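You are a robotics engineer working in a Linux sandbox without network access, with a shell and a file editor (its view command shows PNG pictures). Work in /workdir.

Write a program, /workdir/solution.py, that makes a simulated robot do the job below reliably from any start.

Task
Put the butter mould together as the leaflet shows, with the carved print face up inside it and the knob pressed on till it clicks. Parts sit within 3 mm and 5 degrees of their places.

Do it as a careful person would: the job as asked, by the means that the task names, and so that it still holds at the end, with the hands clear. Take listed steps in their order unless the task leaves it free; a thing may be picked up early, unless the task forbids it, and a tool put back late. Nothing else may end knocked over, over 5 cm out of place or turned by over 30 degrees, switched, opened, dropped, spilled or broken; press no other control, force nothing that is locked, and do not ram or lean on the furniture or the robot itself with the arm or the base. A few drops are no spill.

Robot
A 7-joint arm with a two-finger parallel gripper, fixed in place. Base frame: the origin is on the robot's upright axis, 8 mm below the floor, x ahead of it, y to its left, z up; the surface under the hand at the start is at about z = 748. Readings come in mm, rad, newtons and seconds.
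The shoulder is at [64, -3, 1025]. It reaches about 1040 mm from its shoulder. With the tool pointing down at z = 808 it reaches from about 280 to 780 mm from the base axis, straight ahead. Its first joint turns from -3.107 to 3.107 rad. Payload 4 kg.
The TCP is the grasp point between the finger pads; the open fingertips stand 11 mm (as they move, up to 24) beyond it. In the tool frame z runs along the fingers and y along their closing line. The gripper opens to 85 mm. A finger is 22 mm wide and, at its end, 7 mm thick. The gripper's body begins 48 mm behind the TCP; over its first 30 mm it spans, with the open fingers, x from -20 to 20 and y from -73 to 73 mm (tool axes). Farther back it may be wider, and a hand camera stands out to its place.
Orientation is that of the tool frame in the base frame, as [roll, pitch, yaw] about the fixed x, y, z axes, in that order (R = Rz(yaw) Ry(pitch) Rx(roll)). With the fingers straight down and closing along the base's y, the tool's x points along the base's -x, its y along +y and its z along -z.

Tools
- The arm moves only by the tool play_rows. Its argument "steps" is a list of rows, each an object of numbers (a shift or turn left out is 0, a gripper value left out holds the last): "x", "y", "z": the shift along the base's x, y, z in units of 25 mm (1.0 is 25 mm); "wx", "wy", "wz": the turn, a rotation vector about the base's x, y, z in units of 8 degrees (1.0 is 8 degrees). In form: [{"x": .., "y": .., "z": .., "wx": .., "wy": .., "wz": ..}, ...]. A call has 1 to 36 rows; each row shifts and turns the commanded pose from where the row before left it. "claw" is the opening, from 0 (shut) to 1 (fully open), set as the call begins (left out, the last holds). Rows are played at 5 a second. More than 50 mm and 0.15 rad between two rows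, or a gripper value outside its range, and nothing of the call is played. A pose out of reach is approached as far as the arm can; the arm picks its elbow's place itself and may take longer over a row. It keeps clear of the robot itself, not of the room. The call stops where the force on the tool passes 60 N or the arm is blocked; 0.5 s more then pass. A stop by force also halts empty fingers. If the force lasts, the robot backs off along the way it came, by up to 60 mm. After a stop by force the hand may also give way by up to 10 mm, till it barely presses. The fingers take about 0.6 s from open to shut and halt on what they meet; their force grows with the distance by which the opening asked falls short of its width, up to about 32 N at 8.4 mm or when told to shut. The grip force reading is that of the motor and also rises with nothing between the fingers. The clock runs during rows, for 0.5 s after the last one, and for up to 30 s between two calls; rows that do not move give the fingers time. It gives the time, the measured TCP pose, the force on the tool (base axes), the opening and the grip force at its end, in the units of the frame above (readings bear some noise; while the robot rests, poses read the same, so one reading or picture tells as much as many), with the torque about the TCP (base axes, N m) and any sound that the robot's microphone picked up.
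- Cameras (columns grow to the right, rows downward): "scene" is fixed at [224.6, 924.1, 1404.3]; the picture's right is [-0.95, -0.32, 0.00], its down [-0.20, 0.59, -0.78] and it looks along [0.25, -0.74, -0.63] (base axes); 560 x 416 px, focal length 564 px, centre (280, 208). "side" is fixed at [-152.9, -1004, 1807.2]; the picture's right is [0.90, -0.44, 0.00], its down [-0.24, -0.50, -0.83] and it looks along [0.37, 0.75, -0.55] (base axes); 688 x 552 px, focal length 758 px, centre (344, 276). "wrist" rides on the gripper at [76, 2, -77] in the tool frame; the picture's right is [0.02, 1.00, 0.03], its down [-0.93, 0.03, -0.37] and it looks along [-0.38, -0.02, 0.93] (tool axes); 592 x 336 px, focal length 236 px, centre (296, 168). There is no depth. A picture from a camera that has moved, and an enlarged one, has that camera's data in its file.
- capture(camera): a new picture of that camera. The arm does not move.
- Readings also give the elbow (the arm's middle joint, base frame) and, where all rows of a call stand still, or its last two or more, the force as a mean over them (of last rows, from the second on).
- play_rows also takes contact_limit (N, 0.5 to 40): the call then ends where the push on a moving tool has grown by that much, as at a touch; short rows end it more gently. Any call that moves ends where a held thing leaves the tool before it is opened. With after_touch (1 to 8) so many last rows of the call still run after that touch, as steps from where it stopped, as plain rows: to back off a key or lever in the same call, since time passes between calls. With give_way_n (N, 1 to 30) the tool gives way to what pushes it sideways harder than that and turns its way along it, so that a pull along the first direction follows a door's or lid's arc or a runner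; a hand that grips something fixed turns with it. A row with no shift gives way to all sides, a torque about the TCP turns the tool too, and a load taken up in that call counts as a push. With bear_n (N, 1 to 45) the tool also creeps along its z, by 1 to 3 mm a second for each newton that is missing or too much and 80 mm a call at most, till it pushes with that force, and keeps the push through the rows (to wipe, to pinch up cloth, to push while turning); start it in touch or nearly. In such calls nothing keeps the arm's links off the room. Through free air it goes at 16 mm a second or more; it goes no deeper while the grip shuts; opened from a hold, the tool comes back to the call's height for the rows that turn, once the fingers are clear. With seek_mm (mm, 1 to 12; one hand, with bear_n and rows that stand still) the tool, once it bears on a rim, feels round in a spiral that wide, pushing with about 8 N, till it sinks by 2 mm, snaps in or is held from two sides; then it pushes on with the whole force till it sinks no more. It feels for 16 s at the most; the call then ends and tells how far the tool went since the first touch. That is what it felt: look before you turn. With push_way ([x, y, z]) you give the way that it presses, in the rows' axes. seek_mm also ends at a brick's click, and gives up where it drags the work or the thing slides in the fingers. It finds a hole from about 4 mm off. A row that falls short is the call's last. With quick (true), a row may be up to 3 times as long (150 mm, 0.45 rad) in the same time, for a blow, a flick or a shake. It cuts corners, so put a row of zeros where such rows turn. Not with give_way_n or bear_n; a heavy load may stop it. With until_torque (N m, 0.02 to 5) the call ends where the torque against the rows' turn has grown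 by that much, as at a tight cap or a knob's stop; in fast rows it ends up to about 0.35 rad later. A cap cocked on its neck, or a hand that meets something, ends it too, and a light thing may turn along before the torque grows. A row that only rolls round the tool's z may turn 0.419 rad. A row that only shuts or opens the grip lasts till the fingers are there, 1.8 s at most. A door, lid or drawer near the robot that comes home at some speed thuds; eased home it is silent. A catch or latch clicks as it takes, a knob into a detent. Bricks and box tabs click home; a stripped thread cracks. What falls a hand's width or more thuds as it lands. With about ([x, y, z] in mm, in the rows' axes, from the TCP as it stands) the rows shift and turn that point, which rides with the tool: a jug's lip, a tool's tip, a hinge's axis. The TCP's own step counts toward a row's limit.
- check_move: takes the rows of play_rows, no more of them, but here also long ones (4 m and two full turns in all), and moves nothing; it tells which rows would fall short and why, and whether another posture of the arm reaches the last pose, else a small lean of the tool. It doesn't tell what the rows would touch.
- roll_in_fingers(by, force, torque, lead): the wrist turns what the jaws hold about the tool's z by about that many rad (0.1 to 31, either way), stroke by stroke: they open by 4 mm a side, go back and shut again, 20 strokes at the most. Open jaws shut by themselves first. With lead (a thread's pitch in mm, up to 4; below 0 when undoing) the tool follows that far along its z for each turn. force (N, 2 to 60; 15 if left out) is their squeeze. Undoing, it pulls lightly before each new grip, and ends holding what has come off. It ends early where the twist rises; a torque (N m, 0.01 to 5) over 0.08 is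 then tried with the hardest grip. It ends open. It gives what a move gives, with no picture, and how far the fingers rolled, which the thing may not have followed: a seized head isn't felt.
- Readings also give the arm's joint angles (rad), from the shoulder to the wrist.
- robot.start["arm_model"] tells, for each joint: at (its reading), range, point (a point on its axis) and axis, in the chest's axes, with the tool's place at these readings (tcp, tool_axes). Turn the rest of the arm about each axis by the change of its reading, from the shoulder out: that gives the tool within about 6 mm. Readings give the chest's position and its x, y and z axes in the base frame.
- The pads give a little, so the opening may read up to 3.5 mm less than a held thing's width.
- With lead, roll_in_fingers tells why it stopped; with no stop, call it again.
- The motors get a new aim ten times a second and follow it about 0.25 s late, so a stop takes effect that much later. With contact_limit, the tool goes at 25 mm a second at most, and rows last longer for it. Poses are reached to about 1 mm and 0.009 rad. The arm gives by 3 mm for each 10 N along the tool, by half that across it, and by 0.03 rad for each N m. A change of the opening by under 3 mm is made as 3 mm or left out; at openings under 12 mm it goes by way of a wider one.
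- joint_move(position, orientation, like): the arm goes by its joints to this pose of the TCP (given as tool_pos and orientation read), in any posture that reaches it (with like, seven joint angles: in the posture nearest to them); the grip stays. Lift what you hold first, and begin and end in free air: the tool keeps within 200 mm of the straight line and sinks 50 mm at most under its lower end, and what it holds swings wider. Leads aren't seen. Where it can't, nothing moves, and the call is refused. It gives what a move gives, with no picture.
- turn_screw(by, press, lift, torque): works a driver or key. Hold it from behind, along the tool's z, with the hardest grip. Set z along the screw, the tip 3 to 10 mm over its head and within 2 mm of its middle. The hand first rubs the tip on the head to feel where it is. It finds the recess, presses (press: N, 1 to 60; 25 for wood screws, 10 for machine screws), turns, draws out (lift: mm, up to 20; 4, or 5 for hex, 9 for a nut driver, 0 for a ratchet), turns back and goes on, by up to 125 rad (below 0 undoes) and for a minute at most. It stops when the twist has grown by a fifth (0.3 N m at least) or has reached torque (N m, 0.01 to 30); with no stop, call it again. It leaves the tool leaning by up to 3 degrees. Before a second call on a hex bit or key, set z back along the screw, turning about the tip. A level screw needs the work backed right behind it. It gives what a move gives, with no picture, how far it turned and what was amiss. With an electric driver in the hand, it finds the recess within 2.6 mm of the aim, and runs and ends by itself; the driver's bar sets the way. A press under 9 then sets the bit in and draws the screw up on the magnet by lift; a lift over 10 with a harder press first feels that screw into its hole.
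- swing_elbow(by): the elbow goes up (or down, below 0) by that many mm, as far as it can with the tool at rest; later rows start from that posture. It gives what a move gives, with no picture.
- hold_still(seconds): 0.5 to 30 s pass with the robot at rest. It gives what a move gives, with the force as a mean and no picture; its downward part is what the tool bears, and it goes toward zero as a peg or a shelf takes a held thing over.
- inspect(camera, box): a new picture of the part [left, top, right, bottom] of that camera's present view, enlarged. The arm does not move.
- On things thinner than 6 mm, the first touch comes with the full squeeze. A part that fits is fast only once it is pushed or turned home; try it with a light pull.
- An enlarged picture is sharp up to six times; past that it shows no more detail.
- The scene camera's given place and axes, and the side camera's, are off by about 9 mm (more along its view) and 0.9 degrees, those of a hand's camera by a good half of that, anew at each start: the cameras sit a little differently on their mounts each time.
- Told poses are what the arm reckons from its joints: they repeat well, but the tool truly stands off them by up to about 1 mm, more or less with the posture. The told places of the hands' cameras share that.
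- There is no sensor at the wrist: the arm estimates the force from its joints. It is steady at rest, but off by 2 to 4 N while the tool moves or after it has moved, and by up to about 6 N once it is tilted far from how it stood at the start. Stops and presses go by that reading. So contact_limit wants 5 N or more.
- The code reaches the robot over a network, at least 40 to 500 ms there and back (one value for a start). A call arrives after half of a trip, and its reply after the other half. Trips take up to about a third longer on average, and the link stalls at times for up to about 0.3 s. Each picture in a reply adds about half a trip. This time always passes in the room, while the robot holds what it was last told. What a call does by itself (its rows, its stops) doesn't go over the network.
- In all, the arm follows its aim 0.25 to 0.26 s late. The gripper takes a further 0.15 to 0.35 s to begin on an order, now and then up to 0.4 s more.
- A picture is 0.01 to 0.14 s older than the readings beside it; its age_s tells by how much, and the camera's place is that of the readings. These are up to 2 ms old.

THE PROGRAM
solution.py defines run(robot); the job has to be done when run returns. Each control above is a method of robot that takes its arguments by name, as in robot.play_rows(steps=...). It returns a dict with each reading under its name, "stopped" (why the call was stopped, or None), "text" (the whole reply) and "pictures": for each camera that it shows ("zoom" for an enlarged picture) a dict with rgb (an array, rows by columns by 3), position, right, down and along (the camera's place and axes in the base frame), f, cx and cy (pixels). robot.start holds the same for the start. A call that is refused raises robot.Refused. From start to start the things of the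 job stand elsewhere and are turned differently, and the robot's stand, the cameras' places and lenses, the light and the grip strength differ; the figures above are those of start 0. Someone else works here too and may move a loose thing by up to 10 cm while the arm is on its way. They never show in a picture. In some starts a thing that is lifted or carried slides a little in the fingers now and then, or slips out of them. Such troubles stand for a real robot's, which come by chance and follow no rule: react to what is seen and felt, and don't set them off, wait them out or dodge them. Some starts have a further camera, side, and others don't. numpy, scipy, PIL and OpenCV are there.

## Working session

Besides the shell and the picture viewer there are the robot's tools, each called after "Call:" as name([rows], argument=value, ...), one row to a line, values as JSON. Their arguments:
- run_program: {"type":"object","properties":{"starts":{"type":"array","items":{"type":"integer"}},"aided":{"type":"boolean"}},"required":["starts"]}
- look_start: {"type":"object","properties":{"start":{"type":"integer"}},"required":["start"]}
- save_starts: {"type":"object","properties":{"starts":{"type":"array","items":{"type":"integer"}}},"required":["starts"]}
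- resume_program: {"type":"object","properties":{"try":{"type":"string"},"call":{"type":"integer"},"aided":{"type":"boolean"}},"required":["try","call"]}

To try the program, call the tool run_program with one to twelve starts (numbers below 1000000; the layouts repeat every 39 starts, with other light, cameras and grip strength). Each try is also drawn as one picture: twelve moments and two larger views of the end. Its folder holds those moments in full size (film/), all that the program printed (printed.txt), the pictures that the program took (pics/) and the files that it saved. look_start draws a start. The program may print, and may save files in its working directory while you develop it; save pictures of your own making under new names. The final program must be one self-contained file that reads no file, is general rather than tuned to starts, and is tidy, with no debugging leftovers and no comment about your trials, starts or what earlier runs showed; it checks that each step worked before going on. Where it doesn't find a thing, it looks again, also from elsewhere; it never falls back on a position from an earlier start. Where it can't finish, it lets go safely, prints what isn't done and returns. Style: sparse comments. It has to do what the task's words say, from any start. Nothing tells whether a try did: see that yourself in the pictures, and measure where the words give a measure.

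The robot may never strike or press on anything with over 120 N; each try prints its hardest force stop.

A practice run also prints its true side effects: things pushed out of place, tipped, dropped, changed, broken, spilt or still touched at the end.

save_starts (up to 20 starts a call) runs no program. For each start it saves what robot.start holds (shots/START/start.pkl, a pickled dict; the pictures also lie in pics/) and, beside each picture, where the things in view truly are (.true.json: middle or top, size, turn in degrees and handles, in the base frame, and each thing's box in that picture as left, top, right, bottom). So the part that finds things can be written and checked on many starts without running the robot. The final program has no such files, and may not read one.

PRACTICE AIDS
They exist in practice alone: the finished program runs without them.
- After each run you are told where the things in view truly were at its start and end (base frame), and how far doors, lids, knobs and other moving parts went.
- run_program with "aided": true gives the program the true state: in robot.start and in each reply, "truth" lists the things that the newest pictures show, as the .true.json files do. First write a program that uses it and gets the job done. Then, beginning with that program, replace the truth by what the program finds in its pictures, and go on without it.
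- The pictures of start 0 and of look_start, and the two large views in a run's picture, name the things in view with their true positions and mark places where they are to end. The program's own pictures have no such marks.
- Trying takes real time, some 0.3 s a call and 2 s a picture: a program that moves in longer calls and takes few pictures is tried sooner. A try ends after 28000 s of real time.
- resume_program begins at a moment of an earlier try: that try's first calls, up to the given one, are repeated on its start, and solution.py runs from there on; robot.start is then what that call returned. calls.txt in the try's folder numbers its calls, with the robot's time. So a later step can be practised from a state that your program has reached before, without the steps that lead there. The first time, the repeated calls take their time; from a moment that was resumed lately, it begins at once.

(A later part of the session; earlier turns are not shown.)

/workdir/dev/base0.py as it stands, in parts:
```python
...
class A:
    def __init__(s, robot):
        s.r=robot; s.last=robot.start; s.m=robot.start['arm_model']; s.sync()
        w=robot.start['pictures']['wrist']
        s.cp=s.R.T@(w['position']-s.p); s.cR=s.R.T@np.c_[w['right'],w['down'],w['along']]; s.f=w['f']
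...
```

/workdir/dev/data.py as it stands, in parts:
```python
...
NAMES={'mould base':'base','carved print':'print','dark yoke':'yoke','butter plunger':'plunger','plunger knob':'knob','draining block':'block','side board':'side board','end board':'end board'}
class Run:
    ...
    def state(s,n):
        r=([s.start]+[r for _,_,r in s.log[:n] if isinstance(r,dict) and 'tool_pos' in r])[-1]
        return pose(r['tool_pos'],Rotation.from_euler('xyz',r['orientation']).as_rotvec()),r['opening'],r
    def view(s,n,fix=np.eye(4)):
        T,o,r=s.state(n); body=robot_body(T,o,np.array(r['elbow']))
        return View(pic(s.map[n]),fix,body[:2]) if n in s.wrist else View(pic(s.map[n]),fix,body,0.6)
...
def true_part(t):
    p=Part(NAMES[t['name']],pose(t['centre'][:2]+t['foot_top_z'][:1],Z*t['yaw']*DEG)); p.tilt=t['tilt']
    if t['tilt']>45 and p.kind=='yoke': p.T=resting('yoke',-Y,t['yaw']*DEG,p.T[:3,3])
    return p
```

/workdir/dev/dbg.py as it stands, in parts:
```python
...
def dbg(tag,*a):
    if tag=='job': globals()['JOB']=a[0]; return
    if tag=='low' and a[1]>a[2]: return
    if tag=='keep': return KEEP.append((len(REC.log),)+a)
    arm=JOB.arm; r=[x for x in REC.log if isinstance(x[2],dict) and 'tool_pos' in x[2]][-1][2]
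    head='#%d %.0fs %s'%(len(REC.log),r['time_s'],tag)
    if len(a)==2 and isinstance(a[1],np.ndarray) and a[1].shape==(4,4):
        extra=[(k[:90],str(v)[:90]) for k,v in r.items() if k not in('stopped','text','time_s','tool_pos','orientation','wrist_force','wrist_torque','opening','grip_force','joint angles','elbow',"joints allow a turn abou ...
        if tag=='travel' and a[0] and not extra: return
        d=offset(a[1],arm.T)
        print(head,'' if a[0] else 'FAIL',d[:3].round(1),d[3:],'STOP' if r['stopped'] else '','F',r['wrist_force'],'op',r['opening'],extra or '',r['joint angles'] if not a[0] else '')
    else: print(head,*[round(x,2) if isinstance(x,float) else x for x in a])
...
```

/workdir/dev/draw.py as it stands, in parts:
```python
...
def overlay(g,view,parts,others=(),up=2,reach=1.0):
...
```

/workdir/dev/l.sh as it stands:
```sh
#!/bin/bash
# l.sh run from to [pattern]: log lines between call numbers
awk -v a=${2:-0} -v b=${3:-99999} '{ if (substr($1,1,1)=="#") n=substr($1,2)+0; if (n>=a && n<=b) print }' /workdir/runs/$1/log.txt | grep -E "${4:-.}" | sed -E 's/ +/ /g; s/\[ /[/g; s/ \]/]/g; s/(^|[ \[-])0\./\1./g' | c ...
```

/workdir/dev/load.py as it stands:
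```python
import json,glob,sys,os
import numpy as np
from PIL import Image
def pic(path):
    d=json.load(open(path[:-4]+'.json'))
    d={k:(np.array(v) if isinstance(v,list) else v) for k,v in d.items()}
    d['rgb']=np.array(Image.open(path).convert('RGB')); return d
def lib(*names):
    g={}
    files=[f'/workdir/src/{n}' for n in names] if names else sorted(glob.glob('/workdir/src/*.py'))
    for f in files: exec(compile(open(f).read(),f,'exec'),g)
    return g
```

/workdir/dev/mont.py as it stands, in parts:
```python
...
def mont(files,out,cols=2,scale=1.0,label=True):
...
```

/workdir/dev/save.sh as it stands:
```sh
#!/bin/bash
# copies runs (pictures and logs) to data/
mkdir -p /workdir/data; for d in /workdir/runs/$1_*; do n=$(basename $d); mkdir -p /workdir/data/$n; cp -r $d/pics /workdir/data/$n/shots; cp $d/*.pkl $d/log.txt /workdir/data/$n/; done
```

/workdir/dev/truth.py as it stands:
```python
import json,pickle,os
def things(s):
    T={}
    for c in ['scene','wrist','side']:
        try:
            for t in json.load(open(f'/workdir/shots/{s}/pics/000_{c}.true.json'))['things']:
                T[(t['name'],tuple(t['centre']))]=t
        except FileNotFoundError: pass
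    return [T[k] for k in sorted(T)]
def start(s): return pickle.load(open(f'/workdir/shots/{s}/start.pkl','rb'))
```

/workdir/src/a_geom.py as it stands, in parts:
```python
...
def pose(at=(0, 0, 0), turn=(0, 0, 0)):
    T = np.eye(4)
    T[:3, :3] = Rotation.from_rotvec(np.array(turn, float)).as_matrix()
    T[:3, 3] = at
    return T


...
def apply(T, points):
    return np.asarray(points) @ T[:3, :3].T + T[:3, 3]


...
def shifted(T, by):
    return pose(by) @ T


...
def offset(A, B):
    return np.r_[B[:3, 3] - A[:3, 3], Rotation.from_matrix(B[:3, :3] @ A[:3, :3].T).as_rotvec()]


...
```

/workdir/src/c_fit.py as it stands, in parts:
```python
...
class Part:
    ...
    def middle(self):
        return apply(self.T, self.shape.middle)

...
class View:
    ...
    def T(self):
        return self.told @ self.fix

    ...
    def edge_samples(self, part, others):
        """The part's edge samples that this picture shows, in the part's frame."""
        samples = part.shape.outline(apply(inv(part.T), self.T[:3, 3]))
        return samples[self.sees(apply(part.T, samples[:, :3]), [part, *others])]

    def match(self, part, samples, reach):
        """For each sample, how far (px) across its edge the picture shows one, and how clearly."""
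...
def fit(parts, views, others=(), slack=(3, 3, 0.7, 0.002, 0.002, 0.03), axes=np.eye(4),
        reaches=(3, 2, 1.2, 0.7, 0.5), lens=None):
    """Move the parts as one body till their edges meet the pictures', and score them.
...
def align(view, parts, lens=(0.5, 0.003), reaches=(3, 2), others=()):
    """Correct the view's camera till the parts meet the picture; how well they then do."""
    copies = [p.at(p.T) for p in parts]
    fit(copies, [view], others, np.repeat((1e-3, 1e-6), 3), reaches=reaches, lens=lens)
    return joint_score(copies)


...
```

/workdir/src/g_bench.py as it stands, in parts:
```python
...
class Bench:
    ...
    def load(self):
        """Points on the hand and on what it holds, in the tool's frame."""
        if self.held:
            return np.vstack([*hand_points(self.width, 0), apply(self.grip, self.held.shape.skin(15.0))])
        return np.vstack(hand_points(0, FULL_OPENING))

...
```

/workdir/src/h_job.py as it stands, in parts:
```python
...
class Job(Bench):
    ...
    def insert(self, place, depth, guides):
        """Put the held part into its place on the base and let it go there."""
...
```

Call:
run_program(starts=[45,17,13,18,21,1,2,4])

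```text
start 45: the program ran to its end; ended at 514 s after 282 calls; force stops 0; side effects: none; picture: runs/020_start45/film.png
truly, at the start (base frame, mm): mould base middle [489.0, 154.0, 762.0], turned -73.0 degrees; carved print middle [666.0, 325.0, 748.0], turned 117.0 degrees; side board middle [556.0, 436.0, 784.0], turned 89.0 degrees; end board middle [501.0, 437.0, 779.0], turned 89.0 degrees; dark yoke middle [366.0, 441.0, 763.0], turned 104.0 degrees; side board middle [602.0, -125.0, 784.0], turned -94.0 degrees; end board middle [547.0, -120.0, 779.0], turned 86.0 degrees; dark yoke middle [365.0, 59.0, 763.0], turned 109.0 degrees; butter plunger middle [686.0, 89.0, 783.0], turned -92.0 degrees; plunger knob middle [673.0, 198.0, 756.0], turned -132.0 degrees; draining block middle [501.0, 437.0, 751.0], turned -91.0 degrees
truly, at the end (base frame, mm): mould base middle [489.0, 154.0, 762.0], turned -73.0 degrees; carved print middle [490.0, 155.0, 784.0], turned 107.0 degrees; side board middle [524.0, 165.0, 801.0], turned 107.0 degrees; end board middle [508.0, 97.0, 806.0], turned 17.0 degrees; dark yoke middle [514.0, 77.0, 827.0], turned 17.0 degrees; side board middle [455.0, 144.0, 801.0], turned -73.0 degrees; end board middle [472.0, 213.0, 806.0], turned -163.0 degrees; dark yoke middle [465.0, 232.0, 827.0], turned -163.0 degrees; butter plunger middle [491.0, 155.0, 835.0], turned -73.0 degrees; plunger knob middle [491.0, 155.0, 884.0], turned -128.0 degrees; draining block middle [501.0, 437.0, 751.0], turned -91.0 degrees
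#117 220s travel FAIL [ -5.  230.   -6.4] [-0.002 -0.002  0.849] STOP F [-1.6, 1.7, -1.2] op 0.0 [('stopped in row 6', 'the held thing left the tool; 
Looking again: the end board slipped out of the fingers.
#117 220s MISHAP
The butter mould is assembled and the knob has clicked.
cpu 51 s

start 17: the program ran to its end; ended at 589 s after 285 calls; force stops 0; side effects: none; picture: runs/020_start17/film.png
truly, at the start (base frame, mm): mould base middle [439.0, 158.0, 769.0], turned -73.0 degrees; carved print middle [647.0, 200.0, 755.0], turned 85.0 degrees; side board middle [452.0, 474.0, 791.0], turned 97.0 degrees; end board middle [398.0, 467.0, 786.0], turned 97.0 degrees; dark yoke middle [568.0, 338.0, 771.0], turned -88.0 degrees; side board middle [486.0, -145.0, 791.0], turned -90.0 degrees; end board middle [431.0, -145.0, 786.0], turned 90.0 degrees; dark yoke middle [308.0, -110.0, 754.0], turned 99.0 degrees; butter plunger middle [572.0, -54.0, 791.0], turned 73.0 degrees; plunger knob middle [633.0, 104.0, 763.0], turned -127.0 degrees; draining block middle [431.0, -145.0, 758.0], turned -90.0 degrees; draining block middle [398.0, 467.0, 758.0], turned -83.0 degrees
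truly, at the end (base frame, mm): mould base middle [439.0, 158.0, 769.0], turned -73.0 degrees; carved print middle [438.0, 158.0, 791.0], turned 107.0 degrees; side board middle [474.0, 168.0, 808.0], turned 107.0 degrees; end board middle [457.0, 99.0, 813.0], turned 17.0 degrees; dark yoke middle [463.0, 80.0, 835.0], turned -163.0 degrees; side board middle [405.0, 147.0, 808.0], turned -73.0 degrees; end board middle [422.0, 216.0, 813.0], turned -163.0 degrees; dark yoke middle [416.0, 235.0, 835.0], turned -163.0 degrees; butter plunger middle [441.0, 157.0, 843.0], turned 107.0 degrees; plunger knob middle [441.0, 157.0, 891.0], turned -116.0 degrees; draining block middle [398.0, 467.0, 758.0], turned -83.0 degrees
#270 558s travel FAIL [  4.2  25.2 -27.7] [-0.115 -0.154  0.86 ]  F [0.5, 2.1, 0.4] op 85.3 [('out of reach, approached as far as the arm can', 'row 1
The butter mould is assembled and the knob has clicked.
cpu 61 s

start 13: the program ran to its end; ended at 295 s after 108 calls; force stops 0; side effects: none; picture: runs/020_start13/film.png
truly, at the start (base frame, mm): mould base middle [491.0, 203.0, 760.0], turned 1.0 degrees; carved print middle [679.0, 312.0, 746.0], turned -41.0 degrees; side board middle [550.0, 474.0, 782.0], turned 91.0 degrees; end board middle [495.0, 473.0, 777.0], turned -88.0 degrees; dark yoke middle [653.0, 443.0, 761.0], turned 129.0 degrees; side board middle [585.0, -119.0, 782.0], turned -93.0 degrees; end board middle [530.0, -116.0, 777.0], turned 87.0 degrees; dark yoke middle [467.0, 24.0, 761.0], turned -132.0 degrees; butter plunger middle [699.0, -111.0, 781.0], turned 82.0 degrees; plunger knob middle [647.0, 94.0, 754.0], turned -2.0 degrees; draining block middle [495.0, 473.0, 749.0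], turned -89.0 degrees
truly, at the end (base frame, mm): mould base middle [491.0, 203.0, 760.0], turned 1.0 degrees; carved print middle [491.0, 204.0, 782.0], turned 1.0 degrees; side board middle [492.0, 167.0, 799.0], turned 1.0 degrees; end board middle [495.0, 473.0, 777.0], turned -88.0 degrees; dark yoke middle [653.0, 443.0, 761.0], turned 129.0 degrees; side board middle [585.0, -119.0, 782.0], turned -93.0 degrees; end board middle [530.0, -116.0, 777.0], turned 87.0 degrees; dark yoke middle [467.0, 24.0, 761.0], turned -132.0 degrees; butter plunger middle [699.0, -111.0, 781.0], turned 82.0 degrees; plunger knob middle [647.0, 94.0, 754.0], turned -2.0 degrees; draining block middle [530.0, -116.0, 749.0], turned -93.0 degrees; draining block middle [495.0, 473.0, 749.0], turned -89.0 degrees; leaflet middle [899.0, 98.0, 871.0], turned -93.0 degrees
Stopped because the side board is nowhere to be seen. Not done: placing the side board, placing the end board, placing the yoke, placing the plunger, 
cpu 183 s

start 18: the program ran to its end; ended at 717 s after 336 calls; force stops 0; side effects: none; picture: runs/020_start18/film.png
truly, at the start (base frame, mm): mould base middle [469.0, 286.0, 761.0], turned -102.0 degrees; carved print middle [636.0, 141.0, 747.0], turned 94.0 degrees; side board middle [539.0, 606.0, 783.0], turned 132.0 degrees; end board middle [498.0, 569.0, 778.0], turned 132.0 degrees; dark yoke middle [332.0, 585.0, 763.0], turned 69.0 degrees; side board middle [559.0, -34.0, 783.0], turned -86.0 degrees; end board middle [505.0, -37.0, 778.0], turned 94.0 degrees; dark yoke middle [364.0, -42.0, 763.0], turned 135.0 degrees; butter plunger middle [744.0, 77.0, 783.0], turned -95.0 degrees; plunger knob middle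 [344.0, 381.0, 755.0], turned -170.0 degrees; draining block middle [498.0, 569.0, 750.0], turned -48.0 degrees
truly, at the end (base frame, mm): mould base middle [469.0, 287.0, 761.0], turned -102.0 degrees; carved print middle [469.0, 287.0, 783.0], turned 78.0 degrees; side board middle [435.0, 295.0, 800.0], turned -102.0 degrees; end board middle [483.0, 347.0, 805.0], turned -13.0 degrees; dark yoke middle [453.0, 208.0, 827.0], turned -13.0 degrees; side board middle [505.0, 279.0, 800.0], turned 78.0 degrees; end board middle [457.0, 227.0, 805.0], turned 168.0 degrees; dark yoke middle [487.0, 366.0, 827.0], turned 168.0 degrees; butter plunger middle [471.0, 287.0, 835.0], turned 78.0 degrees; plunger knob middle [471.0, 287.0, 883.0], turned 170.0 degrees; draining block middle [504.0, -37.0, 750.0], turned -86.0 degrees
#36 104s down FAIL [ 1.5  0.9 10. ] [0.001 0.01  0.003] STOP F [-1.3, 1.7, 1.5] op 72.4  [0.15, 0.97, -0.176, 1.243, 0.176, 0.953, 1.285]
Looking again: the fingers didn't get round the print.
#36 104s MISHAP
#191 411s travel FAIL [ -27.7 -100.7   -0.6] [ 0.005 -0.001  0.005]  F [-1.3, 0.2, -1.5] op 14.0 [('out of reach, approached as far as the arm can', '
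Looking again: the arm didn't get where it was sent.
#191 411s MISHAP
The butter mould is assembled and the knob has clicked.
cpu 60 s

start 21: the program ran to its end; ended at 625 s after 369 calls; force stops 0; side effects: none; picture: runs/020_start21/film.png
truly, at the start (base frame, mm): mould base middle [591.0, 196.0, 761.0], turned 80.0 degrees; carved print middle [763.0, 114.0, 747.0], turned -115.0 degrees; side board middle [770.0, 485.0, 783.0], turned 80.0 degrees; end board middle [716.0, 494.0, 778.0], turned 80.0 degrees; dark yoke middle [533.0, 497.0, 762.0], turned 100.0 degrees; side board middle [636.0, -105.0, 783.0], turned -91.0 degrees; end board middle [581.0, -104.0, 778.0], turned 89.0 degrees; dark yoke middle [464.0, -42.0, 762.0], turned 92.0 degrees; butter plunger middle [738.0, -101.0, 782.0], turned 101.0 degrees; plunger knob middle [446.0, 199.0, 755.0], turned -9.0 degrees; draining block middle [581.0, -104.0, 750.0], turned -91.0 degrees
truly, at the end (base frame, mm): mould base middle [591.0, 196.0, 761.0], turned 80.0 degrees; carved print middle [591.0, 197.0, 783.0], turned -100.0 degrees; side board middle [556.0, 202.0, 800.0], turned -100.0 degrees; end board middle [602.0, 257.0, 805.0], turned -10.0 degrees; dark yoke middle [578.0, 116.0, 826.0], turned -10.0 degrees; side board middle [627.0, 190.0, 800.0], turned 80.0 degrees; end board middle [581.0, 136.0, 805.0], turned 170.0 degrees; dark yoke middle [605.0, 276.0, 826.0], turned 170.0 degrees; butter plunger middle [593.0, 197.0, 834.0], turned -100.0 degrees; plunger knob middle [593.0, 197.0, 883.0], turned -36.0 degrees
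#137 244s travel FAIL [-0.6  0.4 11.1] [ 0.008 -0.088 -0.009]  F [1.0, -0.7, -0.1] op 12.0 [('out of reach, approached as far as the arm can', 'row 1 
Looking again: the arm didn't get where it was sent.
#137 244s MISHAP
Looking again: the end board didn't lie well in the fingers.
#168 312s MISHAP
The butter mould is assembled and the knob has clicked.
cpu 55 s

start 1: the program ran to its end; ended at 451 s after 155 calls; force stops 0; side effects: none; picture: runs/020_start1/film.png
truly, at the start (base frame, mm): mould base middle [561.0, 112.0, 754.0], turned 84.0 degrees; carved print middle [770.0, 286.0, 740.0], turned 81.0 degrees; side board middle [636.0, 394.0, 776.0], turned 76.0 degrees; end board middle [583.0, 408.0, 771.0], turned 75.0 degrees; dark yoke middle [456.0, 387.0, 755.0], turned 69.0 degrees; side board middle [663.0, -161.0, 776.0], turned -88.0 degrees; end board middle [608.0, -163.0, 771.0], turned -90.0 degrees; dark yoke middle [476.0, -146.0, 755.0], turned -73.0 degrees; butter plunger middle [755.0, 151.0, 775.0], turned 86.0 degrees; plunger knob middle [673.0, 50.0, 748.0], turned 77.0 degrees; draining block middle [608.0, -163.0, 743.0], turned -88.0 degrees
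truly, at the end (base frame, mm): mould base middle [561.0, 112.0, 754.0], turned 84.0 degrees; carved print middle [561.0, 113.0, 776.0], turned 84.0 degrees; side board middle [636.0, 394.0, 776.0], turned 76.0 degrees; end board middle [583.0, 408.0, 771.0], turned 75.0 degrees; dark yoke middle [456.0, 387.0, 755.0], turned 69.0 degrees; side board middle [597.0, 108.0, 793.0], turned 84.0 degrees; end board middle [608.0, -163.0, 771.0], turned -89.0 degrees; dark yoke middle [476.0, -146.0, 755.0], turned -73.0 degrees; butter plunger middle [755.0, 151.0, 775.0], turned 86.0 degrees; plunger knob middle [673.0, 50.0, 748.0], turned 77.0 degrees
Looking again: there is no way to take the side board.
#103 266s MISHAP
Stopped because the side board is nowhere to be seen. Not done: placing the side board, placing the end board, placing the yoke, placing the plunger, 
cpu 298 s

start 2: the program ran to its end; ended at 1880 s after 1387 calls; force stops 0; side effects: none; picture: runs/020_start2/film.png
truly, at the start (base frame, mm): mould base middle [497.0, 197.0, 770.0], turned -86.0 degrees; carved print middle [651.0, 402.0, 756.0], turned -92.0 degrees; side board middle [544.0, 478.0, 792.0], turned 88.0 degrees; end board middle [489.0, 479.0, 787.0], turned 88.0 degrees; dark yoke middle [349.0, 526.0, 771.0], turned -91.0 degrees; side board middle [616.0, -123.0, 792.0], turned -84.0 degrees; end board middle [562.0, -129.0, 787.0], turned 96.0 degrees; dark yoke middle [408.0, -114.0, 771.0], turned 68.0 degrees; butter plunger middle [645.0, 136.0, 791.0], turned 91.0 degrees; plunger knob middle [402.0, 19.0, 764.0], turned 140.0 degrees; draining block middle [562.0, -129.0, 759.0], turned -84.0 degrees
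truly, at the end (base frame, mm): mould base middle [494.0, 195.0, 770.0], turned -87.0 degrees; carved print middle [494.0, 195.0, 792.0], turned -87.0 degrees; side board middle [530.0, 197.0, 809.0], turned 93.0 degrees; end board middle [498.0, 135.0, 814.0], turned 3.0 degrees; dark yoke middle [559.0, 31.0, 805.0], turned -31.0 degrees; side board middle [459.0, 193.0, 809.0], turned 93.0 degrees; end board middle [492.0, 256.0, 814.0], turned -177.0 degrees; dark yoke middle [500.0, 115.0, 841.0], turned -177.0 degrees; butter plunger middle [645.0, 136.0, 791.0], turned 91.0 degrees; plunger knob middle [402.0, 19.0, 764.0], turned 140.0 degrees; draining block middle [561.0, -129.0, 759.0], turned -84.0 degrees
.006]  F [0.7, -1.3, 0.0] op 14.1  [-0.365, 1.213, -1.499, 2.527, -1.028, -1.682, 0.993]
Looking again: the arm didn't get where it was sent.
#621 903s MISHAP
Looking again: the yoke doesn't go into its place.
#774 1100s MISHAP
#886 1244s travel FAIL [3.5 0.4 3. ] [-0.02   0.107  0.003]  F [-0.6, -0.7, -1.1] op 14.1 [('out of reach, approached as far as the arm can', 'row 1 (
Looking again: the arm didn't get where it was sent.
#886 1244s MISHAP
Looking again: the yoke doesn't go into its place.
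#1026 1418s MISHAP
Looking again: the yoke doesn't go into its place.
#1163 1600s MISHAP
Looking again: it isn't clear that the yoke is in its place.
#1270 1736s MISHAP
Looking again: it isn't clear that the yoke is in its place.
#1383 1875s MISHAP
Stopped because it isn't clear that the yoke is in its place. Not done: placing the yoke, placing the plunger, placing the knob, pressing the knob on.
cpu 168 s

start 4: the program ran to its end; ended at 521 s after 276 calls; force stops 0; side effects: none; picture: runs/020_start4/film.png
truly, at the start (base frame, mm): mould base middle [487.0, 158.0, 763.0], turned -85.0 degrees; carved print middle [667.0, 250.0, 749.0], turned -124.0 degrees; side board middle [479.0, 472.0, 785.0], turned 87.0 degrees; end board middle [424.0, 475.0, 780.0], turned -91.0 degrees; dark yoke middle [674.0, 428.0, 765.0], turned -107.0 degrees; side board middle [502.0, -122.0, 785.0], turned -87.0 degrees; end board middle [447.0, -125.0, 780.0], turned 93.0 degrees; dark yoke middle [626.0, -150.0, 765.0], turned -30.0 degrees; butter plunger middle [681.0, 39.0, 785.0], turned -59.0 degrees; plunger knob middle [350.0, 166.0, 757.0], turned -104.0 degrees; draining block middle [447.0, -125.0, 752.0], turned -87.0 degrees
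truly, at the end (base frame, mm): mould base middle [487.0, 158.0, 763.0], turned -85.0 degrees; carved print middle [487.0, 158.0, 785.0], turned -85.0 degrees; side board middle [523.0, 161.0, 802.0], turned 95.0 degrees; end board middle [492.0, 97.0, 807.0], turned -175.0 degrees; dark yoke middle [481.0, 239.0, 829.0], turned -175.0 degrees; side board middle [451.0, 155.0, 802.0], turned -85.0 degrees; end board middle [482.0, 219.0, 807.0], turned -175.0 degrees; dark yoke middle [494.0, 78.0, 829.0], turned 5.0 degrees; butter plunger middle [488.0, 159.0, 837.0], turned -85.0 degrees; plunger knob middle [488.0, 159.0, 885.0], turned 173.0 degrees; draining block middle [424.0, 475.0, 752.0], turned -93.0 degrees; draining block middle [447.0, -125.0, 752.0], turned -87.0 degrees
The butter mould is assembled and the knob has clicked.
cpu 49 s
```

```bash
cd /workdir && dev/save.sh 020; df -h /workdir | tail -1; W=110 dev/l.sh 020_start13 0 70 | grep -E "upright|level|tilted|known|cal|bases" | head -30; echo; W=110 dev/l.sh 020_start1 0 70 | grep -E "upright|level|tilted|known|cal|bases" | head -32
```

```text
/dev/vda        252G  3.7G   78G   5% /
#14 28s bases [np.float64(0.88), np.float64(0.4), np.float64(0.38)] [497.707 204.81 759.612]
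#25 58s cal [-7.542 -4.389 2.33 .002 .004 .015] .92
#25 58s upright leaflet [906. 95. 870.] .72
#25 58s upright block [496. 475. 750.] .78
#25 58s upright block [526. -113. 747.] .57
#25 58s upright side board [551. 475. 783.] .72
#25 58s upright side board [584. -125. 772.] .42
#25 58s upright plunger [695. -110. 780.] .66
#25 58s upright print [678. 313. 746.] .75
#25 58s upright end board [496. 474. 778.] .85
#25 58s upright end board [526. -116. 770.] .52
#25 58s upright yoke [653. 444. 761.] .81
#25 58s upright yoke [583. -101. 761.] .41
#25 58s upright knob [645. 96. 753.] .67
#25 58s level side board [584. -125. 772.] .42 [-. .002 1.]
#25 58s tilted side board [582. -119. 780.] .5 [.063 .047 -.997]
#25 58s level plunger [695. -110. 780.] .66 [.001 -. 1.]
#25 58s tilted plunger [520. -105. 767.] .36 [.271 .918 -.289]
#25 58s level end board [527. -114. 772.] .54 [-. -.001 -1.]
#25 58s tilted end board [478. -104. 780.] .46 [.67 -.084 .738]
#25 58s level yoke [583. -101. 761.] .41 [. .002 1.]
#25 58s tilted yoke [476. -112. 772.] .55 [.16 .17 .972]
#25 58s known 0 placed; missing ['block', 'side board', 'end board', 'yoke']
#40 120s upright block [533. -114. 750.] .58
#40 120s upright side board [585. -121. 773.] .55
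#40 120s upright end board [893. -483. 767.] .52
#40 120s upright yoke [470. 28. 758.] .7
#40 120s level side board [585. -121. 773.] .55 [-.001 -.005 1.]
#40 120s tilted side board [815. -460. 797.] .29 [-.514 .73 -.45]
#40 120s level end board [902. -515. 771.] .6 [. -.001 -1.]

#12 23s bases [np.float64(0.91), np.float64(0.91), np.float64(0.59)] [564.102 110.332 755.138]
#24 50s cal [-7.849 4.622 -5.079 -.003 .009 .008] .91
#24 50s upright leaflet [440. 430. 865.] .3
#24 50s upright block [608. -163. 743.] .87
#24 50s upright block [568. 106. 781.] .14
#24 50s upright side board [662. -161. 776.] .8
#24 50s upright side board [587. 93. 805.] .32
#24 50s upright plunger [754. 150. 776.] .82
#24 50s upright print [770. 285. 740.] .83
#24 50s upright end board [607. -163. 771.] .86
#24 50s upright end board [752. 278. 779.] .53
#24 50s upright yoke [475. -145. 755.] .83
#24 50s upright yoke [666. 426. 756.] .51
#24 50s upright knob [672. 49. 748.] .83
#24 50s level side board [641. 138. 865.] .35 [-1. -.001 .]
#24 50s tilted side board [631. 59. 871.] .3 [-.987 -.045 -.155]
#24 50s level end board [752. 278. 779.] .53 [. -.001 1.]
#24 50s tilted end board [653. 364. 777.] .66 [.752 .123 .648]
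#24 50s level yoke [767. 281. 755.] .49 [-. -1. -.]
#24 50s tilted yoke [740. 263. 799.] .5 [.795 -.191 -.575]
#24 50s known 0 placed; missing ['block', 'side board', 'yoke']
#36 101s upright block [491. 92. 781.] .15
#36 101s upright side board [590. 107. 807.] .26
#36 101s upright yoke [553. -162. 764.] .4
#36 101s level side board [872. 114. 829.] .35 [-1. -. -.001]
#36 101s tilted side board [723. 311. 842.] .52 [.943 .325 -.068]
#36 101s level yoke [766. 293. 752.] .56 [-.001 -1. -.]
#36 101s tilted yoke [858. 338. 781.] .66 [-.775 -.607 .175]
#36 101s known 0 placed; missing ['block', 'side board']
#48 153s upright block [853. 231. 759.] .24
#48 153s upright side board [585. 76. 805.] .29
#48 153s level side board [873. 119. 829.] .37 [-1. -. -.001]
```

```bash
cd /workdir && cat >> dev/data.py <<'E'
def reviews(r):
    """(call, views, scene, top, centre, radius) of each review"""
    last=None
    for k in r.keep:
        if k[1]=='survey': last=k[0]
        if k[1]=='review':
            n,_,scene,top,centre,radius,fix=k
            ns=[m for m in r.wrist if m<=last][-6:] if radius>1e4 else [m for m in r.wrist if m<=n][-4:]
            yield n,ns,fix,[Part(*p) for p in scene],top,centre,radius
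E
cat > /tmp/u2.py <<'E'
import sys; sys.path.insert(0,'/workdir/dev')
from data import *
out=[]
for name in sys.argv[1:]:
    r=Run(name); R=list(reviews(r)); n,ns,fix,scene,top,_,_=R[0]; views=[r.view(m,fix) for m in ns]; parts=R[1][3]
    print(top.round().astype(int)[:,:2].tolist())
    out+=[overlay(g,v,parts,up=1) for v in views]
mont(out,'/tmp/m.png',3,0.85)
E
python3 /tmp/u2.py 020_start13 020_start1
```

```text
[[330, 810], [400, -320], [410, -450], [420, -520], [540, -520], [720, -510], [890, -500], [930, -330], [930, -220], [880, 350], [870, 440], [820, 870], [810, 880], [680, 880], [360, 860], [330, 850]]
[[450, -420], [460, -570], [480, -570], [760, -560], [880, -550], [880, -180], [860, 120], [850, 260], [810, 810], [800, 830], [770, 830], [520, 820], [410, 810], [400, 800], [410, 550]]
```

View /tmp/m.png

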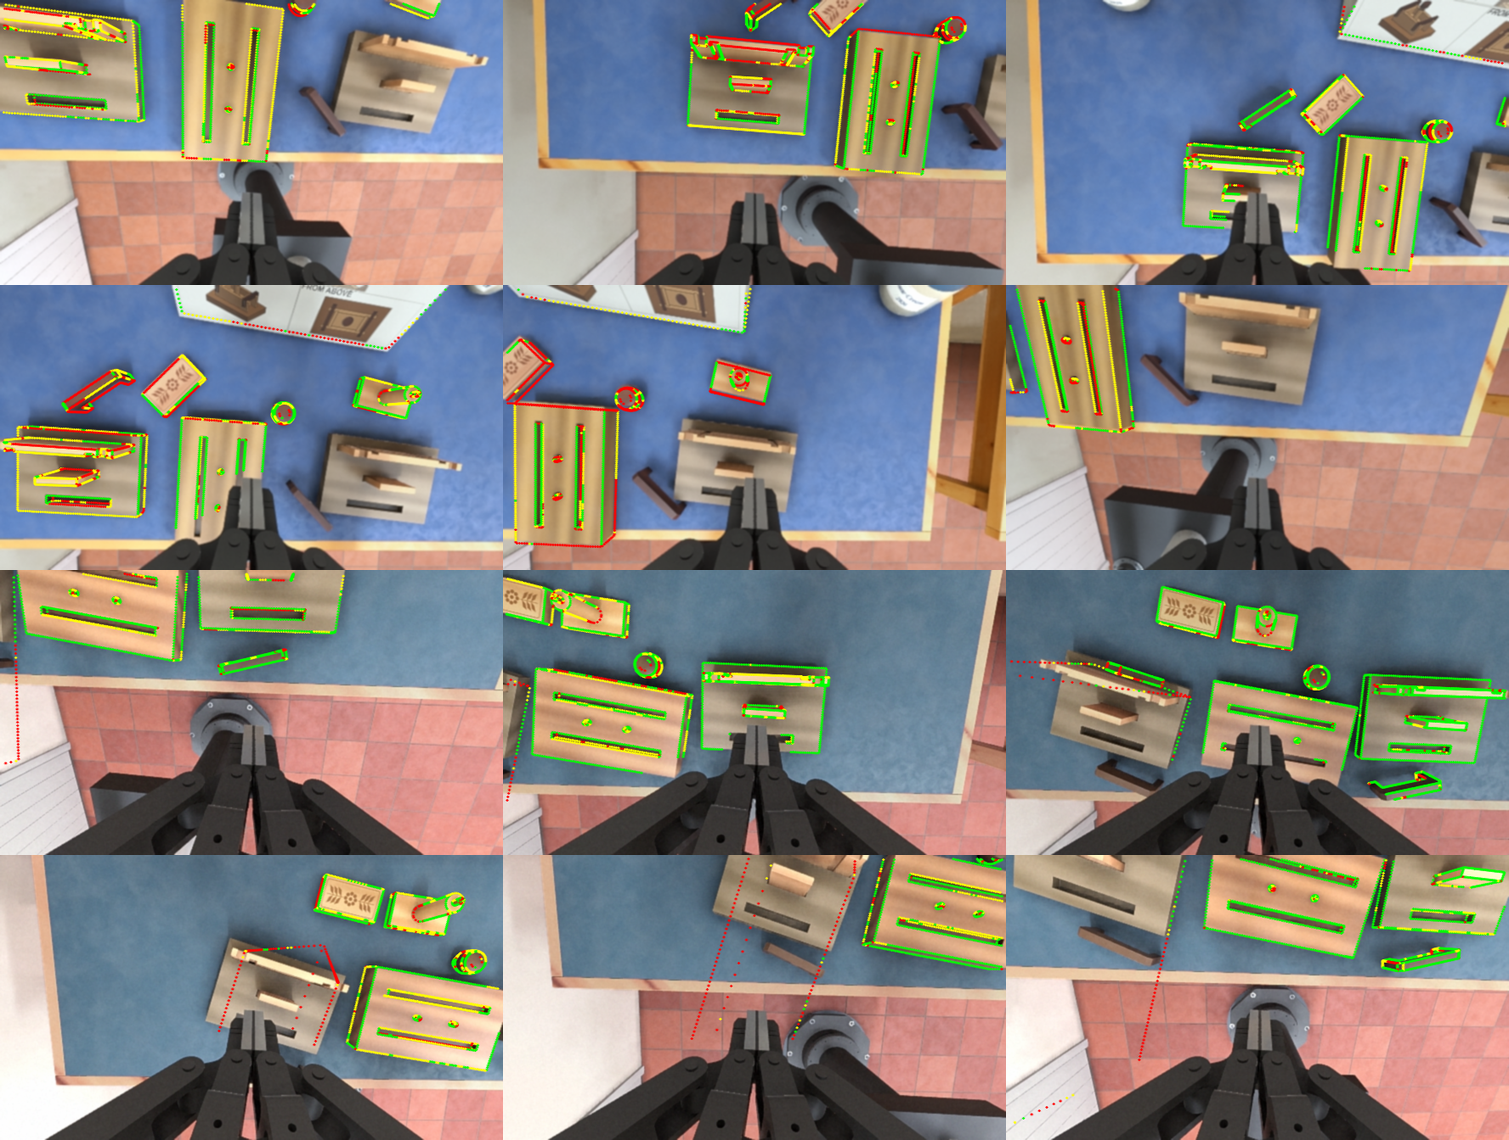

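```bash
cd /workdir && cat > /tmp/u3.py <<'E'
import sys; sys.path.insert(0,'/workdir/dev')
from data import *
from truth import things
for name in sys.argv[1:]:
    r=Run(name); R=list(reviews(r)); n,ns,fix,scene,top,_,_=R[0]
    s=int(name.split('start')[1]); parts=[true_part(t) for t in things(s) if t['name'] in NAMES and t['name']!='mould base']
    print(name,scene[0].middle,[t['centre'] for t in things(s) if t['name']=='mould base'],len(parts))
    for m in r.wrist[:11]:
        v=r.view(m,fix); a=align(v,scene+parts,(.001,1e-6),(1,)); b=align(v,scene+parts,(8,.02),(8,6,4,3,2,1.2,.7))
        rep=r.state(m)[2]; p=pic(r.map[m])
        print(m,r.log[m-2][0],'%.2f %.2f'%(a,b),offset(fix,v.fix),p.get('age_s'),np.round(rep['joint angles'],1))
E
python3 /tmp/u3.py 020_start13 020_start1
```

```text
020_start13 [491.226 204.398 759.333] [[491.0, 203.0, 760.0]] 10
3 swing_elbow 0.55 0.85 [-2.834 -2.523 -1.498 -0.008  0.012 -0.006] 0.028 [ 1.1  0.2  0.6  1.7  0.   1.2 -0.5]
6 swing_elbow 0.70 0.86 [-2.075  1.665  0.797  0.007  0.01  -0.005] 0.036 [ 1.3  0.5  0.3  1.3  0.2  1.2 -1.2]
8 play_rows 0.61 0.82 [-0.305  2.77  -0.373  0.009  0.006 -0.008] 0.013 [ 1.   0.8  0.2  0.8  0.1  1.3 -0.8]
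10 play_rows 0.77 0.87 [-0.368  0.29  -0.582 -0.001  0.006 -0.009] 0.039 [ 0.5  0.4  0.2  1.5  0.   0.9 -0.3]
12 play_rows 0.66 0.86 [-0.834 -1.408 -0.466 -0.008  0.005 -0.008] 0.032 [-0.1  0.3  0.3  1.6 -0.3  0.9  0.5]
14 play_rows 0.70 0.82 [-2.202  0.12  -2.886 -0.008  0.009 -0.003] 0.015 [-0.3  0.2  0.3  1.7 -0.2  1.2  0.6]
16 play_rows 0.62 0.85 [ 1.286  0.048 -0.522 -0.    -0.004 -0.01 ] 0.017 [-0.   0.9 -0.4  1.1  0.1  1.4  2.3]
18 play_rows 0.83 0.83 [ 0.715 -0.18  -0.33  -0.001 -0.001 -0.001] 0.039 [0.6 0.6 0.  1.5 0.1 1.2 0.9]
20 play_rows 0.60 0.77 [-1.699 -1.608 -0.47  -0.009  0.004 -0.011] 0.04 [ 0.5  0.2  0.1  2.3 -0.2  0.2  0.2]
22 play_rows 0.54 0.91 [-0.465  0.745  0.172 -0.     0.007 -0.006] 0.019 [ 0.6  0.6  0.4  1.5 -0.4  1.2 -0.7]
25 swing_elbow 0.85 0.90 [-0.949  2.472 -0.419  0.011  0.003  0.001] 0.035 [ 0.8  0.8  0.2  1.1  0.1  1.5 -2.4]
020_start1 [560.598 112.05  754.238] [[561.0, 112.0, 754.0]] 10
2 play_rows 0.87 0.88 [-0.507 -1.384 -0.518 -0.004  0.002 -0.002] 0.046 [-0.4  0.2  0.1  1.7 -0.2  1.1  0.6]
4 play_rows 0.86 0.87 [-0.471 -0.101 -0.083 -0.001  0.002 -0.002] 0.035 [-0.3  0.4  0.1  1.4 -0.2  1.   0.4]
6 play_rows 0.90 0.90 [-0.158 -0.071 -0.105 -0.001  0.    -0.002] 0.042 [ 0.4  0.4  0.1  1.4  0.1  1.  -0.4]
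8 play_rows 0.82 0.81 [-0.493 -0.973  0.789 -0.001  0.002 -0.004] 0.019 [ 0.9  0.8  0.1  0.7  0.2  1.4 -0.8]
10 play_rows 0.77 0.79 [-0.494 -1.896 -2.834 -0.007 -0.001 -0.003] 0.041 [ 1.2  0.5  0.1  1.3  0.3  1.2 -1.2]
12 play_rows 0.89 0.90 [ 0.528 -1.083 -0.917 -0.003 -0.    -0.003] 0.049 [ 0.7  0.2  0.2  1.7  0.1  1.1 -0.6]
15 swing_elbow 0.90 0.90 [-0.448  0.311  0.35  -0.     0.003 -0.002] 0.031 [ 0.6  0.9  0.4  1.1 -0.1  1.5 -2.2]
17 play_rows 0.80 0.83 [-0.665 -0.521  0.042 -0.003  0.003 -0.001] 0.036 [ 0.1  0.7  0.   1.3 -0.2  1.2 -0.9]
19 play_rows 0.86 0.86 [-0.262 -0.213  0.127 -0.     0.    -0.002] 0.038 [ 0.1  0.3 -0.1  2.1  0.2  0.2 -0.2]
21 play_rows 0.91 0.90 [ 1.274 -0.788 -0.31  -0.002 -0.004 -0.004] 0.033 [ 0.1  0.7 -0.4  1.3  0.4  1.3  0.7]
24 swing_elbow 0.85 0.87 [-0.728  0.351  0.254  0.001  0.003 -0.002] 0.026 [-0.1  0.9 -0.3  1.1 -0.   1.5  2.3]
```

```bash
cd /workdir && cat > /tmp/u4.py <<'E'
import sys; sys.path.insert(0,'/workdir/dev')
from data import *
from truth import things
def chain(r,m):
    am=r.start['arm_model']; q=r.state(m)[2]['joint angles']; C=pose(r.start['chest position']); T=np.eye(4); out=[]
    for j,qq in zip(am['joints'],q):
        p,a=np.array(j['point'],float),np.array(j['axis'],float); out.append((apply(C@T,p),T[:3,:3]@a)); T=T@pose(p,a*(qq-j['at']))@pose(-p)
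    return out
for name in sys.argv[1:]:
    r=Run(name); R=list(reviews(r)); n,ns,fix,scene,top,_,_=R[0]
    s=int(name.split('start')[1]); parts=scene+[true_part(t) for t in things(s%39) if t['name'] in NAMES and t['name']!='mould base']
    dz=scene[0].middle[2]-[t['centre'][2] for t in things(s%39) if t['name']=='mould base'][0]
    for p in parts[1:]: p.T=shifted(p.T,dz*Z)
    views=[r.view(m,fix) for m in r.wrist[:11]]
    for it in range(2):
        for v in views: align(v,parts,(8,.02),(8,6,4,3,2,1.2,.7))
        for p in parts[1:]: fit([p],views,parts)
    parts=[p for p in parts if p.kind=='base' or p.score>.65]
    rows=[]
    for i,(m,v) in enumerate(zip(r.wrist,views)):
        d=offset(fix,v.fix); ch=chain(r,m)
        for k,p in enumerate(parts):
            sm=v.edge_samples(p,[q for q in parts if q is not p])
            if not len(sm): continue
            miss,clear,scale,lever,points,local=v.match(p,sm,.7); push=lever@v.T[:3,:3].T
            Jc=-np.c_[lever,np.cross(local,lever)]; Jp=np.zeros((len(sm),4*len(parts))); Jp[:,4*k:4*k+4]=np.c_[push,np.cross(points-p.T[:3,3],push)[:,2]]
            rad=(lever[:,:2]*local[:,:2]).sum(1); r2=(local[:,:2]**2).sum(1)/local[:,2]**2
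            Jq=np.stack([-(np.cross(a,points-pt)*push).sum(1) for pt,a in ch],1)
            Jv=np.zeros((len(sm),66)); Jv[:,6*i:6*i+6]=Jc
            rows.append(np.c_[miss+Jc@d,clear*(236/v.f),Jc,Jp,rad,rad*r2,lever[:,:2]*local[:,2:]/236,Jq,Jv])
    A=np.vstack(rows); A=A[A[:,1]>.15]; y,w,J=A[:,0],A[:,1],A[:,2:]; n0=6+4*len(parts)
    print(name)
    for lab,cols in [('none',[]),('f',[0]),('f,k1',[0,1]),('f,k1,c',[0,1,2,3]),('joints',range(5,10)),('f,k1,joints',[0,1,*range(5,10)]),('views',range(11,77)),('views,f,k1',[0,1,*range(11,77)])]:
        c=list(range(n0))+[n0+i for i in cols]; x=np.zeros(len(c)); ww=w
        for _ in range(6):
            x=np.linalg.solve(J[:,c].T@(J[:,c]*ww[:,None])+1e-2*np.eye(len(c)),J[:,c].T@(ww*y)); e=y-J[:,c]@x; ww=w/(1+e**2)
        print('  ',lab,'%.3f'%np.average(np.abs(e),weights=w),offset(np.eye(4),fix)+x[:6],x[n0:n0+7])
E
python3 -c "
import pickle; print(str(pickle.load(open('/workdir/shots/0/start.pkl','rb'))['arm_model'])[:300])"; python3 /tmp/u4.py 020_start13 020_start1
```

```text
{'at': [0.92171, 0.5517, 1.64462, 1.55299, -0.55135, 1.62351, -2.43788], 'range': [[-3.05433, 3.05433], [-2.19911, 2.19911], [-3.05433, 3.05433], [0.03491, 2.53073], [-3.05433, 3.05433], [-2.04204, 2.04204], [-3.05433, 3.05433]], 'point': [[60.0, 0.0, -128.4], [64.3, -3.2, 0.0], [136.0, 80.7, 179.2]Traceback (most recent call last):
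  File "/tmp/u4.py", line 21, in <module>
    d=offset(fix,v.fix); ch=chain(r,m)
                            ~~~~~^^^^^
  File "/tmp/u4.py", line 6, in chain
    for j,qq in zip(am['joints'],q):
                    ~~^^^^^^^^^^
KeyError: 'joints'
```

```bash
cd /workdir && sed -i "s/for j,qq in zip(am\['joints'\],q):/for j,qq in zip([dict(point=a,axis=b,at=c) for a,b,c in zip(am['point'],am['axis'],am['at'])],q):/" /tmp/u4.py; python3 /tmp/u4.py 020_start13 020_start1 020_start18
```

```text
020_start13
   none 0.546 [-8.507 -3.972  2.211  0.004  0.009  0.005] []
   f 0.545 [-8.499 -4.001  2.948  0.004  0.009  0.005] [-0.003]
   f,k1 0.544 [-8.53  -4.019  2.741  0.004  0.009  0.005] [-0.001 -0.001]
   f,k1,c 0.540 [-9.206 -4.041  2.663  0.004  0.008  0.005] [-0.001 -0.001 -0.857 -0.074]
   joints 0.429 [-7.756 -4.149  2.024  0.003  0.006  0.009] [ 0.001 -0.002 -0.     0.004  0.001]
   f,k1,joints 0.426 [-7.739 -4.146  1.292  0.003  0.006  0.009] [ 0.003 -0.001  0.001 -0.002 -0.     0.004  0.002]
   views 0.417 [-8.129 -4.217  2.299  0.002  0.009  0.008] [-0.827 -1.019 -0.511 -0.003  0.005  0.    -0.   ]
   views,f,k1 0.408 [-8.333 -4.56  -1.553  0.001  0.009  0.009] [ 0.017 -0.002 -1.409 -0.806 -0.994 -0.002  0.007]
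020_start1
   none 0.353 [-7.847  4.662 -4.826 -0.003  0.01   0.005] []
   f 0.353 [-7.849  4.666 -4.85  -0.003  0.01   0.005] [0.]
   f,k1 0.353 [-7.85   4.668 -4.841 -0.003  0.01   0.005] [0. 0.]
   f,k1,c 0.351 [-7.991  4.81  -5.06  -0.004  0.01   0.005] [ 0.001 -0.    -0.207  0.326]
   joints 0.348 [-7.774  4.419 -4.726 -0.004  0.01   0.005] [ 0.    -0.     0.001  0.    -0.002]
   f,k1,joints 0.347 [-7.776  4.357 -4.455 -0.004  0.01   0.005] [-0.001 -0.    -0.    -0.     0.001  0.    -0.002]
   views 0.324 [-7.927  4.236 -5.518 -0.005  0.01   0.005] [ 0.065 -0.018  0.167  0.     0.001  0.     0.678]
   views,f,k1 0.321 [-7.949  3.998 -7.247 -0.005  0.01   0.005] [ 0.008 -0.001 -0.107 -0.23  -0.316 -0.     0.001]
020_start18
   none 0.361 [ 1.079  4.015  7.666  0.004  0.006 -0.005] []
   f 0.361 [ 1.053  4.008  7.861  0.004  0.006 -0.005] [-0.001]
   f,k1 0.361 [ 1.037  4.004  7.778  0.004  0.006 -0.005] [-0.    -0.001]
   f,k1,c 0.361 [ 0.993  4.105  7.607  0.004  0.006 -0.005] [ 0.    -0.001 -0.08   0.229]
   joints 0.327 [ 1.435  3.817  7.464  0.004  0.005 -0.003] [-0.    -0.    -0.001  0.002  0.001]
   f,k1,joints 0.326 [ 1.464  3.837  7.038  0.004  0.005 -0.003] [ 0.002 -0.     0.    -0.    -0.001  0.002  0.001]
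   views 0.313 [ 0.983  3.862  6.97   0.003  0.007 -0.002] [-0.237 -1.381 -0.242 -0.005  0.002  0.001  0.042]
   views,f,k1 0.304 [ 1.246  3.722  2.96   0.002  0.006 -0.002] [ 0.018 -0.002 -0.642 -1.773 -1.067 -0.005  0.003]
```

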